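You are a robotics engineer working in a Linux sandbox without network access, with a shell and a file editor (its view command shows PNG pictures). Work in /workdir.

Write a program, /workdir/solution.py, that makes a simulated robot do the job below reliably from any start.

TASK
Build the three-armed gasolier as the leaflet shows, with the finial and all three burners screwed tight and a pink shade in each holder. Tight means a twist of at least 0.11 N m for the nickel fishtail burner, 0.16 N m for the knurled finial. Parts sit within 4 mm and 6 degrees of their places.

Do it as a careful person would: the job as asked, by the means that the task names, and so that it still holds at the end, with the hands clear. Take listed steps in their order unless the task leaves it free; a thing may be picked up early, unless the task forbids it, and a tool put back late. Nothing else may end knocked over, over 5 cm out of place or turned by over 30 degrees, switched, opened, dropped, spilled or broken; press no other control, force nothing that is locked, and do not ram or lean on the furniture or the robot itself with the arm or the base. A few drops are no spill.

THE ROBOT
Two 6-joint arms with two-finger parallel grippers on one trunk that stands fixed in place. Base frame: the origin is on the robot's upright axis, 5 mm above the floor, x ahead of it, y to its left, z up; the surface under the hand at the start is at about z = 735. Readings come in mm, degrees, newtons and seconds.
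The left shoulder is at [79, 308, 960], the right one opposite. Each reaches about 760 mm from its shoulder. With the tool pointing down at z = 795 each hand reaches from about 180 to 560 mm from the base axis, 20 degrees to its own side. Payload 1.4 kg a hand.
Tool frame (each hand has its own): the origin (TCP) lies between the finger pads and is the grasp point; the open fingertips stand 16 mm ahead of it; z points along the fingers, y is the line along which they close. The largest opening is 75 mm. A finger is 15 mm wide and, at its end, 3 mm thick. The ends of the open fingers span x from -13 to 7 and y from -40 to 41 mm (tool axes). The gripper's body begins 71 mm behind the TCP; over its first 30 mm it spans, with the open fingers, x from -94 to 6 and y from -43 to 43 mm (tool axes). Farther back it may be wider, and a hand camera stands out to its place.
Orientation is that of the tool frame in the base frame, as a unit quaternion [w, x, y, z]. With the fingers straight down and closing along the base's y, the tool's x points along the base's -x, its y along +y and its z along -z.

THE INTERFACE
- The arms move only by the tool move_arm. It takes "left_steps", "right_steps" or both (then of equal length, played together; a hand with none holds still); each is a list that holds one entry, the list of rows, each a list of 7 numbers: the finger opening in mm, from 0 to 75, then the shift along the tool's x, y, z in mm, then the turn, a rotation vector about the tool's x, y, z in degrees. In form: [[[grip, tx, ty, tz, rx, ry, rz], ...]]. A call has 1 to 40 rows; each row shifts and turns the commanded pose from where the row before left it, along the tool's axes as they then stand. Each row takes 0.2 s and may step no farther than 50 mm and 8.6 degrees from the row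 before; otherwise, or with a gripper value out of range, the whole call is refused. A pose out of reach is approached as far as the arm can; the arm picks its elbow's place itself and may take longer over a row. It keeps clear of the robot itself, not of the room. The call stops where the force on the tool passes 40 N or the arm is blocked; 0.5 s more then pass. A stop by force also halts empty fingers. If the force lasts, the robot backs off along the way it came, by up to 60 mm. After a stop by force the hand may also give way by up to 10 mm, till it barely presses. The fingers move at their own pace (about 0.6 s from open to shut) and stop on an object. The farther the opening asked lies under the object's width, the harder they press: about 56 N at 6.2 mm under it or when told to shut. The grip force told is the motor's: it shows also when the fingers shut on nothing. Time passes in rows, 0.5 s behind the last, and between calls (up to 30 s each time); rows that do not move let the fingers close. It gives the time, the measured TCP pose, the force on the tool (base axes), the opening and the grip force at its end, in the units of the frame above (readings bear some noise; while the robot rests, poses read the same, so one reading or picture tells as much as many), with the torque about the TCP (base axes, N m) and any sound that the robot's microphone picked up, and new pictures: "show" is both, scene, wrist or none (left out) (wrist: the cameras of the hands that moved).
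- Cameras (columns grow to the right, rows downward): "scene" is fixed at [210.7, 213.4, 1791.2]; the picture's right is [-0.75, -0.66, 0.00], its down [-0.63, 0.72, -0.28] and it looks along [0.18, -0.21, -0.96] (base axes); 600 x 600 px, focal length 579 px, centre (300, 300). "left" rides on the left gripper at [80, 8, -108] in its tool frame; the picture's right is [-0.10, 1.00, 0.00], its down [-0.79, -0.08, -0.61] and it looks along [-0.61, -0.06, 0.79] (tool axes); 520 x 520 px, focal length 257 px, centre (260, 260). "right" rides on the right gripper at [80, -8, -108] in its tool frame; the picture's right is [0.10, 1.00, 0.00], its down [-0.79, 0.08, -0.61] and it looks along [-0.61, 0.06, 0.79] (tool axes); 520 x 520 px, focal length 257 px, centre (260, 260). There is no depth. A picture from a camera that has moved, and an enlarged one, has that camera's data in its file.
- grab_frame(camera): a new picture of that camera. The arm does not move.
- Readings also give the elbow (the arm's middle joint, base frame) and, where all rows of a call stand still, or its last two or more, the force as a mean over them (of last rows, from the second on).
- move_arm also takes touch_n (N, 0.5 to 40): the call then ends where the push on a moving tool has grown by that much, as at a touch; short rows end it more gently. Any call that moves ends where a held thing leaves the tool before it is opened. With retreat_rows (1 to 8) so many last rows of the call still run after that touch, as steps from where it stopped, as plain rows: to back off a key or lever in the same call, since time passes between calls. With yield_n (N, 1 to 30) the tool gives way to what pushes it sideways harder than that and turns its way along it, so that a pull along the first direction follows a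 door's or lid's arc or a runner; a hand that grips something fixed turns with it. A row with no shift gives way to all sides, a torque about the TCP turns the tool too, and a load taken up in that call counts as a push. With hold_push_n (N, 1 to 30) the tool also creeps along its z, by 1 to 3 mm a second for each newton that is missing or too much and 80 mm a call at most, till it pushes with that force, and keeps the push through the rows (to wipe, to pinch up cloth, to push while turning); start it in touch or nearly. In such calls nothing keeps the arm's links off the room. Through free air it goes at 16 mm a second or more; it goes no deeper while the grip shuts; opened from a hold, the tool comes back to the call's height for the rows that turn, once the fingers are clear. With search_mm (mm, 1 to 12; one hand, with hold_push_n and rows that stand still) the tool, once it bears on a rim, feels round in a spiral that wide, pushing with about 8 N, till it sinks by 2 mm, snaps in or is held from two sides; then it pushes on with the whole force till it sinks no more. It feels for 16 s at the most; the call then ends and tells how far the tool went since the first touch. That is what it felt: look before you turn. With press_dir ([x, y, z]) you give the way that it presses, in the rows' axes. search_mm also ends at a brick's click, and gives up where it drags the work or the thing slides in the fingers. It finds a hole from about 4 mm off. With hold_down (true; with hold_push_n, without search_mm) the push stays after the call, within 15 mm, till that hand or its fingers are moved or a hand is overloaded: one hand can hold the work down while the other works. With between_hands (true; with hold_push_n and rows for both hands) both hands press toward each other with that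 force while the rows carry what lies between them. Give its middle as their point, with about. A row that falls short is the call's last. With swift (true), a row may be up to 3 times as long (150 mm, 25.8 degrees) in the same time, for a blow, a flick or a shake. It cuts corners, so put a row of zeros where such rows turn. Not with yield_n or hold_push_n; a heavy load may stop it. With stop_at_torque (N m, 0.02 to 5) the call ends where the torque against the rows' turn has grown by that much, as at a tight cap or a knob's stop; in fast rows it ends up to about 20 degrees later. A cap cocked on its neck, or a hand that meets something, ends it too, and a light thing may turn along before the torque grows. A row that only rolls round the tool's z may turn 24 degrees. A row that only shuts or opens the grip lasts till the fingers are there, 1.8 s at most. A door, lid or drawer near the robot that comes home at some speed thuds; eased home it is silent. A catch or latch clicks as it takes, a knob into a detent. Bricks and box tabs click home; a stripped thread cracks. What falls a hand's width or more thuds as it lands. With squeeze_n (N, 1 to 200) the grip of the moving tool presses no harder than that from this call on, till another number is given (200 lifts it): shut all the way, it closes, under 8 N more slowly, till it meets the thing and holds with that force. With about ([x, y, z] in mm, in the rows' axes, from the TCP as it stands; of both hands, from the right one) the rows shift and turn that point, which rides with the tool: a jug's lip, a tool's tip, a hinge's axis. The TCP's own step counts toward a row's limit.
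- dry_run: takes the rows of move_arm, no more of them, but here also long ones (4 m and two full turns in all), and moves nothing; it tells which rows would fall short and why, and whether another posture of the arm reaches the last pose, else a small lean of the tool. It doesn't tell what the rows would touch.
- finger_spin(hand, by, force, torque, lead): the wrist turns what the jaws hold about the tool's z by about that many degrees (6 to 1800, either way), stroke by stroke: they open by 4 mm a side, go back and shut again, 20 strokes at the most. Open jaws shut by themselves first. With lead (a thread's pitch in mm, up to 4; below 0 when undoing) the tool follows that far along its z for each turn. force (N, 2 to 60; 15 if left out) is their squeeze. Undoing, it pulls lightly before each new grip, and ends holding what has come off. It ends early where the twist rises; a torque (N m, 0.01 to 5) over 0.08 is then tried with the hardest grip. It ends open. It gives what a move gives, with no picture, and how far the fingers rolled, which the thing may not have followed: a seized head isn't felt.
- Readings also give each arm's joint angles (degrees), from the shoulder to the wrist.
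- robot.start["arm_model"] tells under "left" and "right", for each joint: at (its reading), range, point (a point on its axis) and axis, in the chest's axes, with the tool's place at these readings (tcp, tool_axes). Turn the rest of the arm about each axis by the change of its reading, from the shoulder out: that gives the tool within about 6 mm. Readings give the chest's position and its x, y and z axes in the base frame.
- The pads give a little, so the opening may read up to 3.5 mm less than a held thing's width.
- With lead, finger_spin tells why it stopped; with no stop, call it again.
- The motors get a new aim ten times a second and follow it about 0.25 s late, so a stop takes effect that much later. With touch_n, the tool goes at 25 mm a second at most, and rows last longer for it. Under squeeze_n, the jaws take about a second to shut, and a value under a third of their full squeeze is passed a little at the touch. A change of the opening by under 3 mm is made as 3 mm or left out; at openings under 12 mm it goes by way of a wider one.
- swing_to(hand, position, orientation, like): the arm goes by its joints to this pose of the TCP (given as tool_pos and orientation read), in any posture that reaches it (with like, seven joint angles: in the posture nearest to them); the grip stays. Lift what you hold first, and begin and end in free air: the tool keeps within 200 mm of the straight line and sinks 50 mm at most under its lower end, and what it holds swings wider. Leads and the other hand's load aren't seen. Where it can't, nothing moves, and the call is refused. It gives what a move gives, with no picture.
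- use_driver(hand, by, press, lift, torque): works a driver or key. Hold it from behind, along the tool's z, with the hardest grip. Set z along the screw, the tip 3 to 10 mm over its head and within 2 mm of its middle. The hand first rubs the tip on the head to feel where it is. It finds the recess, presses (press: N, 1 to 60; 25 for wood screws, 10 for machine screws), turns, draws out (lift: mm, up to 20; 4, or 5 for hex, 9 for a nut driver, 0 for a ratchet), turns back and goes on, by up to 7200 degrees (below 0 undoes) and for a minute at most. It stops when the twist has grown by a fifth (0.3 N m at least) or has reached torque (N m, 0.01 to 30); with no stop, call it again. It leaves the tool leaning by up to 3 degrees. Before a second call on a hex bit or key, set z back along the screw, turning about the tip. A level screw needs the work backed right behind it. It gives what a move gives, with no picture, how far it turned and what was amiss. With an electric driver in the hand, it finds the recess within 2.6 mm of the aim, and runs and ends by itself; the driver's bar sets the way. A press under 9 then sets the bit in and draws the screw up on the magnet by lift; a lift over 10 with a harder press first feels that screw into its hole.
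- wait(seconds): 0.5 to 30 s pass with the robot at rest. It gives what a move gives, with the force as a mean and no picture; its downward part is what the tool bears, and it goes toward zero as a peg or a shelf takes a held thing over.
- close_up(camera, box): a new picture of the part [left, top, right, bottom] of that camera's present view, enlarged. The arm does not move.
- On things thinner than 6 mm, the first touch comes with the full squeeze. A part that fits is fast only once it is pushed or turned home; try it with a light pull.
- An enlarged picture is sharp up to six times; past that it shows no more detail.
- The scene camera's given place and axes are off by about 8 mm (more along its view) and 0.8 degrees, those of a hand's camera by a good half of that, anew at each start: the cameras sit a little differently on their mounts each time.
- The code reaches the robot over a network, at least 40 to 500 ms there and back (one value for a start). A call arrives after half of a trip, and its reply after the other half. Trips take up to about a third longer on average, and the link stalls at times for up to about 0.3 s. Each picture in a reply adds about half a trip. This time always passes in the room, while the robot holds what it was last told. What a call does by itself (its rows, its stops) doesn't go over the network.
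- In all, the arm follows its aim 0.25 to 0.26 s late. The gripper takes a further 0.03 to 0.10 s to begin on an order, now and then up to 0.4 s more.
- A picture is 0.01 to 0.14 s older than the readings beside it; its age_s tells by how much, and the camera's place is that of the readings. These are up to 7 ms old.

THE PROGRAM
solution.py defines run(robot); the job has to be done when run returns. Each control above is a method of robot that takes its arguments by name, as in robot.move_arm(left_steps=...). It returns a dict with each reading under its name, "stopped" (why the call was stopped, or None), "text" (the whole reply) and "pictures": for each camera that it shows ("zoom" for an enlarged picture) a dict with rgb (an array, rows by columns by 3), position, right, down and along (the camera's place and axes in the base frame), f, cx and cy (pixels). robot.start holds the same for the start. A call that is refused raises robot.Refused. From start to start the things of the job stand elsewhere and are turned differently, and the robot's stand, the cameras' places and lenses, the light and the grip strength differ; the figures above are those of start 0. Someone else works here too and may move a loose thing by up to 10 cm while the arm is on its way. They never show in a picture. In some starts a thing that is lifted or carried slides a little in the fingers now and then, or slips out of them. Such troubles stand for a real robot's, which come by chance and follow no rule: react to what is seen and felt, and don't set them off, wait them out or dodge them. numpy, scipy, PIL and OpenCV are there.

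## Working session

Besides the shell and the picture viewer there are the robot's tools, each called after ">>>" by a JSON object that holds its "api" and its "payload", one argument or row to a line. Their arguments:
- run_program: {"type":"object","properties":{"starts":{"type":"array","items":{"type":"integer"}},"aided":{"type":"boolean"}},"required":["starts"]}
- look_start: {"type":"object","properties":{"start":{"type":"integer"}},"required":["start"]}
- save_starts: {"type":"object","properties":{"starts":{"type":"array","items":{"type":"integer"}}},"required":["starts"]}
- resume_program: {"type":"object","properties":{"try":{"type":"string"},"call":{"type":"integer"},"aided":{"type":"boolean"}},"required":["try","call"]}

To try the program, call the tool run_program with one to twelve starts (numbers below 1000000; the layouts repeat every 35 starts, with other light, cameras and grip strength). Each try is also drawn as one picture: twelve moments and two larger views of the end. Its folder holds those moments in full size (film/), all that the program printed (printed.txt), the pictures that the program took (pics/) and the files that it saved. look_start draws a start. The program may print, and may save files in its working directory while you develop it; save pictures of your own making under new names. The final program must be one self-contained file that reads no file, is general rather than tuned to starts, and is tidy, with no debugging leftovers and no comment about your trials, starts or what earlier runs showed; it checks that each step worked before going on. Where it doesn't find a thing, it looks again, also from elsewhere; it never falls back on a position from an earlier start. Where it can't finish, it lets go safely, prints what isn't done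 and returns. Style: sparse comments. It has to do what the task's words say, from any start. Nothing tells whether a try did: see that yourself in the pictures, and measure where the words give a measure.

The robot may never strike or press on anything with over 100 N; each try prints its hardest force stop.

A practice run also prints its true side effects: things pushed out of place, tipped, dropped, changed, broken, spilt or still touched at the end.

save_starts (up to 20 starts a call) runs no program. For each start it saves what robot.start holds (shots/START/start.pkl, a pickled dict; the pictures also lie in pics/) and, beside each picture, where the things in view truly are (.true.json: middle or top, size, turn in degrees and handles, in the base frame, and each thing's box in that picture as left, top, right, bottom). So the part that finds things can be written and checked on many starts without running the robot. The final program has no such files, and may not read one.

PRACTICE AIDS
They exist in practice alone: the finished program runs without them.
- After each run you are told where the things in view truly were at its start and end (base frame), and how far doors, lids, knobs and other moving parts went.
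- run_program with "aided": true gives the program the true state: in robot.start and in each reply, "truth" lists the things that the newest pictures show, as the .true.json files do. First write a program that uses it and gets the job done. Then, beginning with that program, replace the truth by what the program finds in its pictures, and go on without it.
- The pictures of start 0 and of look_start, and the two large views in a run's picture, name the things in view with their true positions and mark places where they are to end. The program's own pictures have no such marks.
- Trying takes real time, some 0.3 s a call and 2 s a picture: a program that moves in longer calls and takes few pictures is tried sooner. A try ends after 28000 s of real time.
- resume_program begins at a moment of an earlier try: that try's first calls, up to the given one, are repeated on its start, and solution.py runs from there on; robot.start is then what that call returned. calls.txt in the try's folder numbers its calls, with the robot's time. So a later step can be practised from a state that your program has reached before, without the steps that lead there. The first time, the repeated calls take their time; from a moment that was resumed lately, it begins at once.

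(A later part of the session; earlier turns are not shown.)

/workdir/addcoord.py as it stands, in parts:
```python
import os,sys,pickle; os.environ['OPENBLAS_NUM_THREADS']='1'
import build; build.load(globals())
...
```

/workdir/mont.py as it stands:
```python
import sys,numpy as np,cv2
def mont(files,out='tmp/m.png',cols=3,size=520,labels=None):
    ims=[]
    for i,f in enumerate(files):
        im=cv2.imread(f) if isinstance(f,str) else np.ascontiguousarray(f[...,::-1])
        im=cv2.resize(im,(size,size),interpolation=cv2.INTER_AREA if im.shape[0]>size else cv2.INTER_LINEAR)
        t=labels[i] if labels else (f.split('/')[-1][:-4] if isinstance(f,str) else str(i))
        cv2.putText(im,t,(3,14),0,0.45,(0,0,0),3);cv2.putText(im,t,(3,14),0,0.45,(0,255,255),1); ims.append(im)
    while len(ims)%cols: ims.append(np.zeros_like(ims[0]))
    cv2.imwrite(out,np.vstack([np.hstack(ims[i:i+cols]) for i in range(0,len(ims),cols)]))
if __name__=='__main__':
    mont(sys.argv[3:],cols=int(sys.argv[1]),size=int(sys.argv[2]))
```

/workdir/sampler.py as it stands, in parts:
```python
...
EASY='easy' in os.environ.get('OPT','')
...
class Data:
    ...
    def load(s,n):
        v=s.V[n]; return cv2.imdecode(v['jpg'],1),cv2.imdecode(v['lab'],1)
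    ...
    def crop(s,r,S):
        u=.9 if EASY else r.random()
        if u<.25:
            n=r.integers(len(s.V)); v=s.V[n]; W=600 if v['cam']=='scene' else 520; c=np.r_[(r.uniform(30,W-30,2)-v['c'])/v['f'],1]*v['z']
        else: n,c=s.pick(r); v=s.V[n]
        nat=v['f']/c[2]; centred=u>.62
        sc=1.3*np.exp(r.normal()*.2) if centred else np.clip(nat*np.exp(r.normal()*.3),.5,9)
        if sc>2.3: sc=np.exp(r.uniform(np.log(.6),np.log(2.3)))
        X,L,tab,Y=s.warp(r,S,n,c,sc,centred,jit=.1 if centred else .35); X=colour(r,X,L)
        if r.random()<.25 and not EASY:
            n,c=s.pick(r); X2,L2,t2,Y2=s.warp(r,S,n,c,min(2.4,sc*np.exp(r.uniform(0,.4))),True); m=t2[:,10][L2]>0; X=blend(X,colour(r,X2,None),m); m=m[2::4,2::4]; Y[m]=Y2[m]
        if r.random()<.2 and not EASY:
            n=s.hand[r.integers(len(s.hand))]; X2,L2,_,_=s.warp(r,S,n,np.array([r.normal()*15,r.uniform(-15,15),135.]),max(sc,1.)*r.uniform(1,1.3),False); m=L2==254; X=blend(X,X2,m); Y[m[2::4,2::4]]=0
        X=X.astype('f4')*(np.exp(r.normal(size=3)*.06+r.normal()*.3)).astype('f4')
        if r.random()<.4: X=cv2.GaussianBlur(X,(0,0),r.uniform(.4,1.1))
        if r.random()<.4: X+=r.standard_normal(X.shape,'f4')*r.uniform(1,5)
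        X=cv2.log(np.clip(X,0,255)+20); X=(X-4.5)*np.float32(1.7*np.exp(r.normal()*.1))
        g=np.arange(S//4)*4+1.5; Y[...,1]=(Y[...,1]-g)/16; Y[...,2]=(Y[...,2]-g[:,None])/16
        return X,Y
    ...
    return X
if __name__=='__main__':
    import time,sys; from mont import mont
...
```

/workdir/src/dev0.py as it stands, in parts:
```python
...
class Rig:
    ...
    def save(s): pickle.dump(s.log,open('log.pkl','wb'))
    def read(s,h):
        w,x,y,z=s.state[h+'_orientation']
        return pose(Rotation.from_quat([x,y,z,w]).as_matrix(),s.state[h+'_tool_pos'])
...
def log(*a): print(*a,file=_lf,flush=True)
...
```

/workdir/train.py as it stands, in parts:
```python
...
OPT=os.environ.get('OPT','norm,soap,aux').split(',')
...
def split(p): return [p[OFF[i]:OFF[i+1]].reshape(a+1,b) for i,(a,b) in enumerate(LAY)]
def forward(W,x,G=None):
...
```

```bash
cd /workdir && cat > shownet.py <<'EOF'
from train import *
from mont import mont
p=np.load(sys.argv[1]); D=Data([sys.argv[2] if len(sys.argv)>2 else 'data/c116.pkl']); r=np.random.default_rng(2); ims=[]
pal=np.array([(0,0,0),(255,0,0),(0,255,0),(0,0,255),(255,255,0),(0,255,255),(255,0,255),(255,128,128),(60,60,140),(200,200,200)],'f4')
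for n in D.hand[3::10][:4]:
    im=D.load(n)[0][:400,60:460]; o=forward(split(p),((np.log(im.astype('f4')+20)-4.5)*1.7)[None] if 'plain' not in OPT else ((np.log(im[:384,:384].astype('f4')+20)-4.5)*1.7)[None])[0][0]; e=np.exp(o[...,:10]); e/=e.sum(-1,keepdims=True); m=e[...,1:8].sum(-1,keepdims=True)
    ims+=[im,(e@pal).astype('u1'),(np.clip(o[...,19:22]*127+128,0,255)*m).astype('u1'),(np.clip(o[...,13:16]*127+128,0,255)*m).astype('u1')]
mont(ims,cols=4,size=280,labels=['']*100)
EOF
OPT=norm,plain python shownet.py nets/t.npy
```

```text
(no output)
```

View /workdir/tmp/m.png

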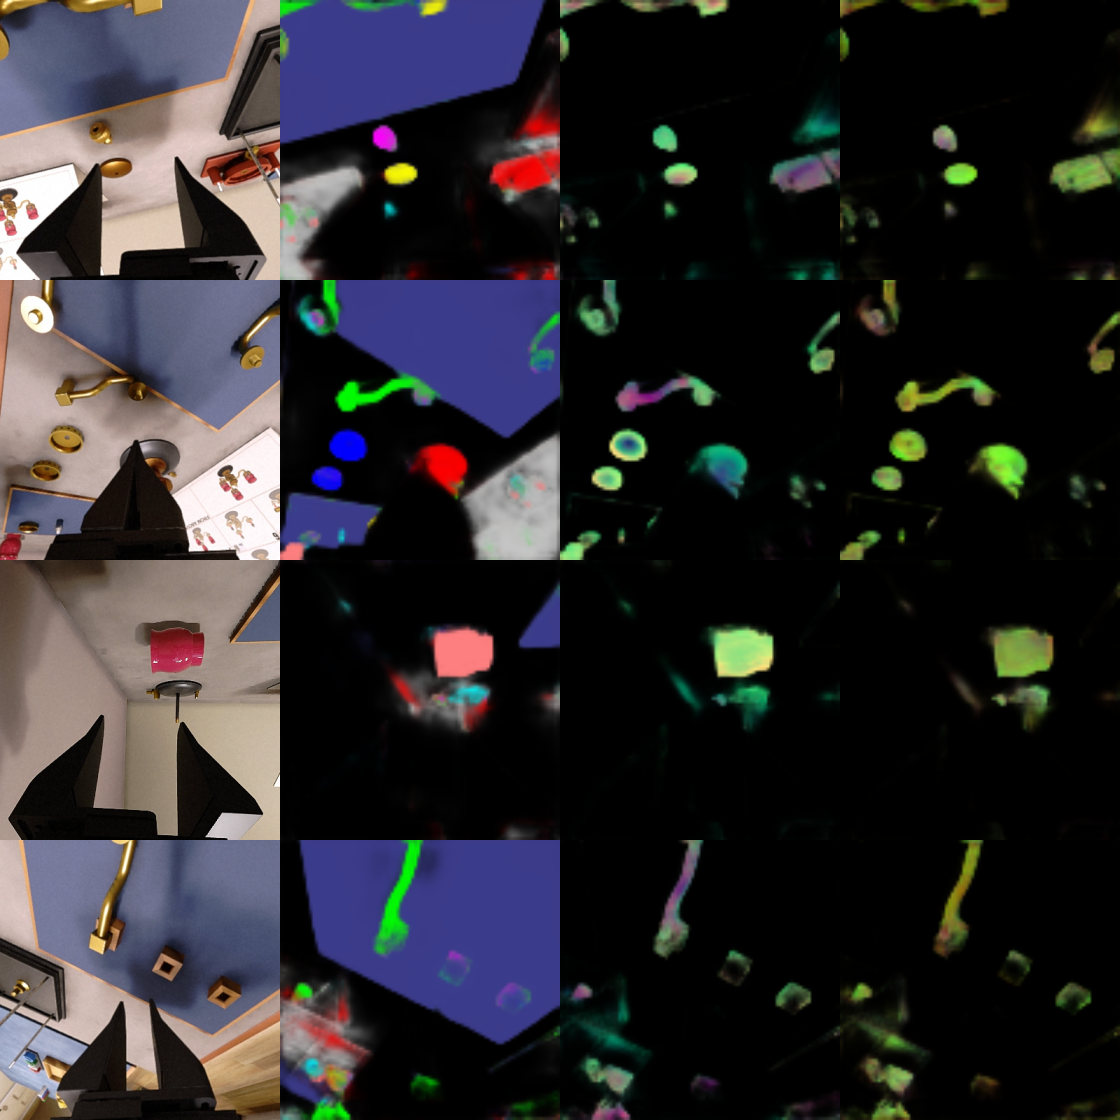

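```bash
cd /workdir && cat > train.py <<'EOF'
import os,sys,time
os.environ['OMP_NUM_THREADS']=os.environ['OPENBLAS_NUM_THREADS']='1'
from sampler import *
import multiprocessing as mp; np.set_printoptions(linewidth=250,suppress=True)
from numpy.lib.stride_tricks import as_strided
def cols(x):
    n,h,w,c=x.shape; p=np.zeros((n,h+2,w+2,c),'f4'); p[:,1:-1,1:-1]=x; s=p.strides
    return as_strided(p,(n,h,w,3,3*c),(s[0],s[1],s[2],s[1],s[3])).reshape(-1,9*c)
def fold(x): n,h,w,c=x.shape; return x.reshape(n,h//2,2,w//2,2*c).swapaxes(2,3).reshape(n,h//2,w//2,4*c)
def up(x): return np.stack([cv2.resize(a,None,fx=2,fy=2) for a in x])
def upT(d):
    for ax in (1,2):
        d=np.moveaxis(d,ax,0); a,b=d[::2],d[1::2]; o=.75*(a+b); o[1:]+=.25*b[:-1]; o[:-1]+=.25*a[1:]; o[0]+=.25*a[0]; o[-1]+=.25*b[-1]; d=np.moveaxis(o,0,ax)
    return np.ascontiguousarray(d)
ch=[12,16,24,24,32,32,32,32,32,32,32,24]; LAY=[(9*a,b) for a,b in zip(ch,ch[1:])]+[(24,12)]
OFF=np.cumsum([0]+[(a+1)*b for a,b in LAY]); NP=OFF[-1]
def split(p): return [p[OFF[i]:OFF[i+1]].reshape(a+1,b) for i,(a,b) in enumerate(LAY)]
def forward(W,x,G=None):
    it=iter(range(len(W)))
    def lay(x,relu=False,first=False):
        i=next(it); w=W[i]; c=x.shape[-1]; conv=len(w)-1>c; X=cols(x) if conv else x.reshape(-1,c); y=X@w[:-1]; y+=w[-1]
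        if relu: np.maximum(y,0,out=y)
        def back(d):
            d=d.reshape(y.shape)
            if relu: d=d*(y>0)
            G[i][:-1]+=X.T@d; G[i][-1]+=np.ones(len(d),'f4')@d
            if first: return
            if not conv: return (d@w[:-1].T).reshape(x.shape)
            return (cols(d.reshape(*x.shape[:3],-1))@w[:-1].reshape(9,c,-1)[::-1].swapaxes(1,2).reshape(-1,c)).reshape(x.shape)
        return y.reshape(*x.shape[:3],-1),back
    def norm(x):
        c=x.shape[-1]; k=(np.einsum('...i,...i',x,x)[...,None]/c+np.float32(.1))**-.5; y=x*k
        return y,lambda d:(d-y*(np.einsum('...i,...i',d,y)[...,None]/c))*k
    def pool(x):
        n,h,w,c=x.shape; a=x.reshape(n,h//2,2,w//2,2,c); y=np.maximum(a[:,:,0],a[:,:,1]); y=np.maximum(y[:,:,:,0],y[:,:,:,1])
        return y,lambda d:((a==y[:,:,None,:,None])*d[:,:,None,:,None]).reshape(x.shape)
    x,b0=lay(fold(x),True,True); down=[]; skips=[]; ups=[]
    for n in (2,2,2,1):
        x,b=pool(x); x,b1=norm(x); bs=[b,b1]
        for _ in range(n): x,b=lay(x,True); bs.append(b)
        down.append(bs); skips.append(x)
    for s in skips[2::-1]: x,b1=norm(s+up(x)); x,b=lay(x,True); ups.append((b1,b))
    x,h=lay(x)
    def back(d):
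        d=h(d); ds=[]
        for b1,b in ups[::-1]: d=b1(b(d)); ds.append(d); d=upT(d)
        for k in (3,2,1,0):
            if k<3: d=d+ds[k]
            for b in down[k][::-1]: d=b(d)
        b0(d)
    return x,back
def loss(o,Y):
    c=Y[...,0].astype(int); part=Y[...,10]>0; d=np.zeros_like(o)
    z=o[...,:10]-o[...,:10].max(-1,keepdims=True); p=np.exp(z); p/=p.sum(-1,keepdims=True); w=np.where(part,np.clip(Y[...,10],.7,1.1),.7)*(c>=0)
    pc=np.take_along_axis(p,c[...,None],-1); L=[-(w*np.log(pc[...,0]+1e-9)).sum()]; np.put_along_axis(p,c[...,None],pc-1,-1); d[...,:10]=p*w[...,None]
    y=Y[part]; e=o[part][:,10:]-y[:,11:13]; w=y[:,10]; r=np.sqrt((e*e).sum(1)+.02); d[part,10:]=e*(1.2*w/r)[:,None]
    return d/1024,np.r_[L,np.bincount(c[part],w*r,8)[1:],c.size/100,np.bincount(c[part],w,8)[1:]]
def init(r):
    p=np.zeros(NP,'f4')
    for w,(a,b) in zip(split(p),LAY): w[:-1]=r.normal(size=(a,b))*np.sqrt(1.3/a)*(.2 if b==12 else 1)
    return p
def quant(p,steps):
    q=p.copy()
    for w,s in zip(split(q),steps): w[:-1]=np.clip(np.round(w[:-1]/s),-127,127)*s
    return q
def batch(D,r,big): return [np.stack(a) for a in zip(*[D.crop(r,192 if big else 96) for _ in range(1 if big else 4)])]
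def worker(k,D,P,GG,ST,bar,seed):
    r=np.random.default_rng(seed+k); W=split(P); G=split(GG[k])
    def step():
        GG[k]=0
        for j in range(5):
            X,Y=batch(D,r,j<2); o,b=forward(W,X,G); d,l=loss(o,Y); b(d); ST[k]+=l
    if k==0: return step
    while True: bar.wait(); step(); bar.wait()
def shared(*s): return np.frombuffer(mp.RawArray('f',int(np.prod(s))),'f4').reshape(s)
if __name__=='__main__':
    out,N,lr=sys.argv[1],int(sys.argv[2]),float(sys.argv[3]); os.nice(15); QS=float(os.environ.get('QS',0))
    files=sorted(glob.glob('data/*.pkl')); val=[f for f in files if any(x in f for x in os.environ.get('VAL','c116').split(','))]; D=Data([f for f in files if f not in val]); DV=Data(val); r=np.random.default_rng(5); VB=[batch(DV,r,True) for _ in range(200)]; del DV
    P=shared(NP); GG=shared(2,NP); ST=shared(2,16); bar=mp.Barrier(2); p=np.load(sys.argv[4]) if len(sys.argv)>4 else init(r); P[:]=p; seed=int(time.time())
    mp.Process(target=worker,args=(1,D,P,GG,ST,bar,seed),daemon=True).start(); step=worker(0,D,P,GG,ST,bar,seed); m=np.zeros(NP,'f4'); t0=time.time()
    steps=[w[:-1].std()*QS*min(1,(w.size/9000)**.7) for w in split(p)]; SO=[dict(L=0,R=0,v=np.zeros_like(w)) for w in split(p)]
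    for it in range(1,N+1):
        bar.wait(); step(); bar.wait(); g=GG.sum(0); gn=np.linalg.norm(g); avg=gn if it==1 else .98*avg+.02*min(gn,2*avg); g*=min(1,1.5*avg/gn)
        a=lr*min(it/100,1,(N-it+1)/N/.9+.005); m=.95*m+.05*g
        for w,gg,mm,S in zip(split(p),split(g),split(m),SO):
            S['L']=.99*S['L']+gg@gg.T; S['R']=.99*S['R']+gg.T@gg
            if it<20 or it%40==0:
                A,B=(np.linalg.eigh(S[k].astype('f8'))[1].astype('f4') for k in 'LR')
                if it>1: S['v']=(A.T@S['A'])**2@S['v']@(S['B'].T@B)**2
                S['A'],S['B']=A,B
            A,B=S['A'],S['B']; S['v']=.99*S['v']+.01*(A.T@gg@B)**2
            if it>20: w[:-1]*=1-a*.02; w-=a*(A@((A.T@mm@B)/(np.sqrt(S['v']/(1-.99**it))+1e-8))@B.T)
        P[:]=quant(p,steps) if QS else p
        if it%2000==0 or it in(100,N):
            s=ST.sum(0); ST[:]=0; l=sum(loss(forward(split(P),X)[0],Y)[1] for X,Y in VB); np.save(out,P); np.save(out+'_steps',steps); np.save(out+'_full',p)
            print(it,int(time.time()-t0),np.round(s[:8]/s[8:],3),np.round(l[:8]/l[8:],3),flush=True)
EOF
python - <<'EOF'
s=open('sampler.py').read()
s=s.replace("jit=.1 if centred else .35","jit=.2 if centred else .35").replace("if r.random()<.25 and not EASY","if r.random()<.15 and not EASY").replace("if r.random()<.2 and not EASY","if r.random()<.15 and not EASY").replace("if u<.25:","if u<(.5 if S>128 else .15):")
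open('sampler.py','w').write(s)
EOF
python train.py nets/a 24000 0.003 > tmp/train_a.txt 2>&1; cat tmp/train_a.txt
```

```text
Traceback (most recent call last):
  File "/workdir/train.py", line 83, in <module>
    bar.wait(); step(); bar.wait(); g=GG.sum(0); gn=np.linalg.norm(g); avg=gn if it==1 else .98*avg+.02*min(gn,2*avg); g*=min(1,1.5*avg/gn)
                ~~~~^^
  File "/workdir/train.py", line 72, in step
    X,Y=batch(D,r,j<2); o,b=forward(W,X,G); d,l=loss(o,Y); b(d); ST[k]+=l
                            ~~~~~~~^^^^^^^
  File "/workdir/train.py", line 42, in forward
    for s in skips[2::-1]: x,b1=norm(s+up(x)); x,b=lay(x,True); ups.append((b1,b))
                                     ~^~~~~~
ValueError: operands could not be broadcast together with shapes (1,48,48,24) (1,48,48,32) 
Process Process-1:
```

```bash
cd /workdir && sed -i 's/ch=\[12,16,24,24,32,32,32,32,32,32,32,24\]/ch=[12,16,24,24,32,32,32,32,32,32,24,24]/' train.py && (nohup python train.py nets/a 24000 0.003 > tmp/train_a.txt 2>&1 &); sleep 560; cat tmp/train_a.txt
```

```text
100 13 [109.65    0.775   0.867   0.891   0.916   1.04    0.899   0.893] [56.501  0.704  1.029  0.772  0.942  0.819  0.803  0.688]
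2000 229 [29.73   0.569  0.833  0.661  0.519  0.627  0.745  0.572] [22.725  0.488  0.85   0.554  0.57   0.603  0.763  0.618]
4000 468 [20.754  0.487  0.792  0.548  0.422  0.59   0.711  0.553] [18.378  0.443  0.848  0.51   0.543  0.583  0.702  0.601]
```

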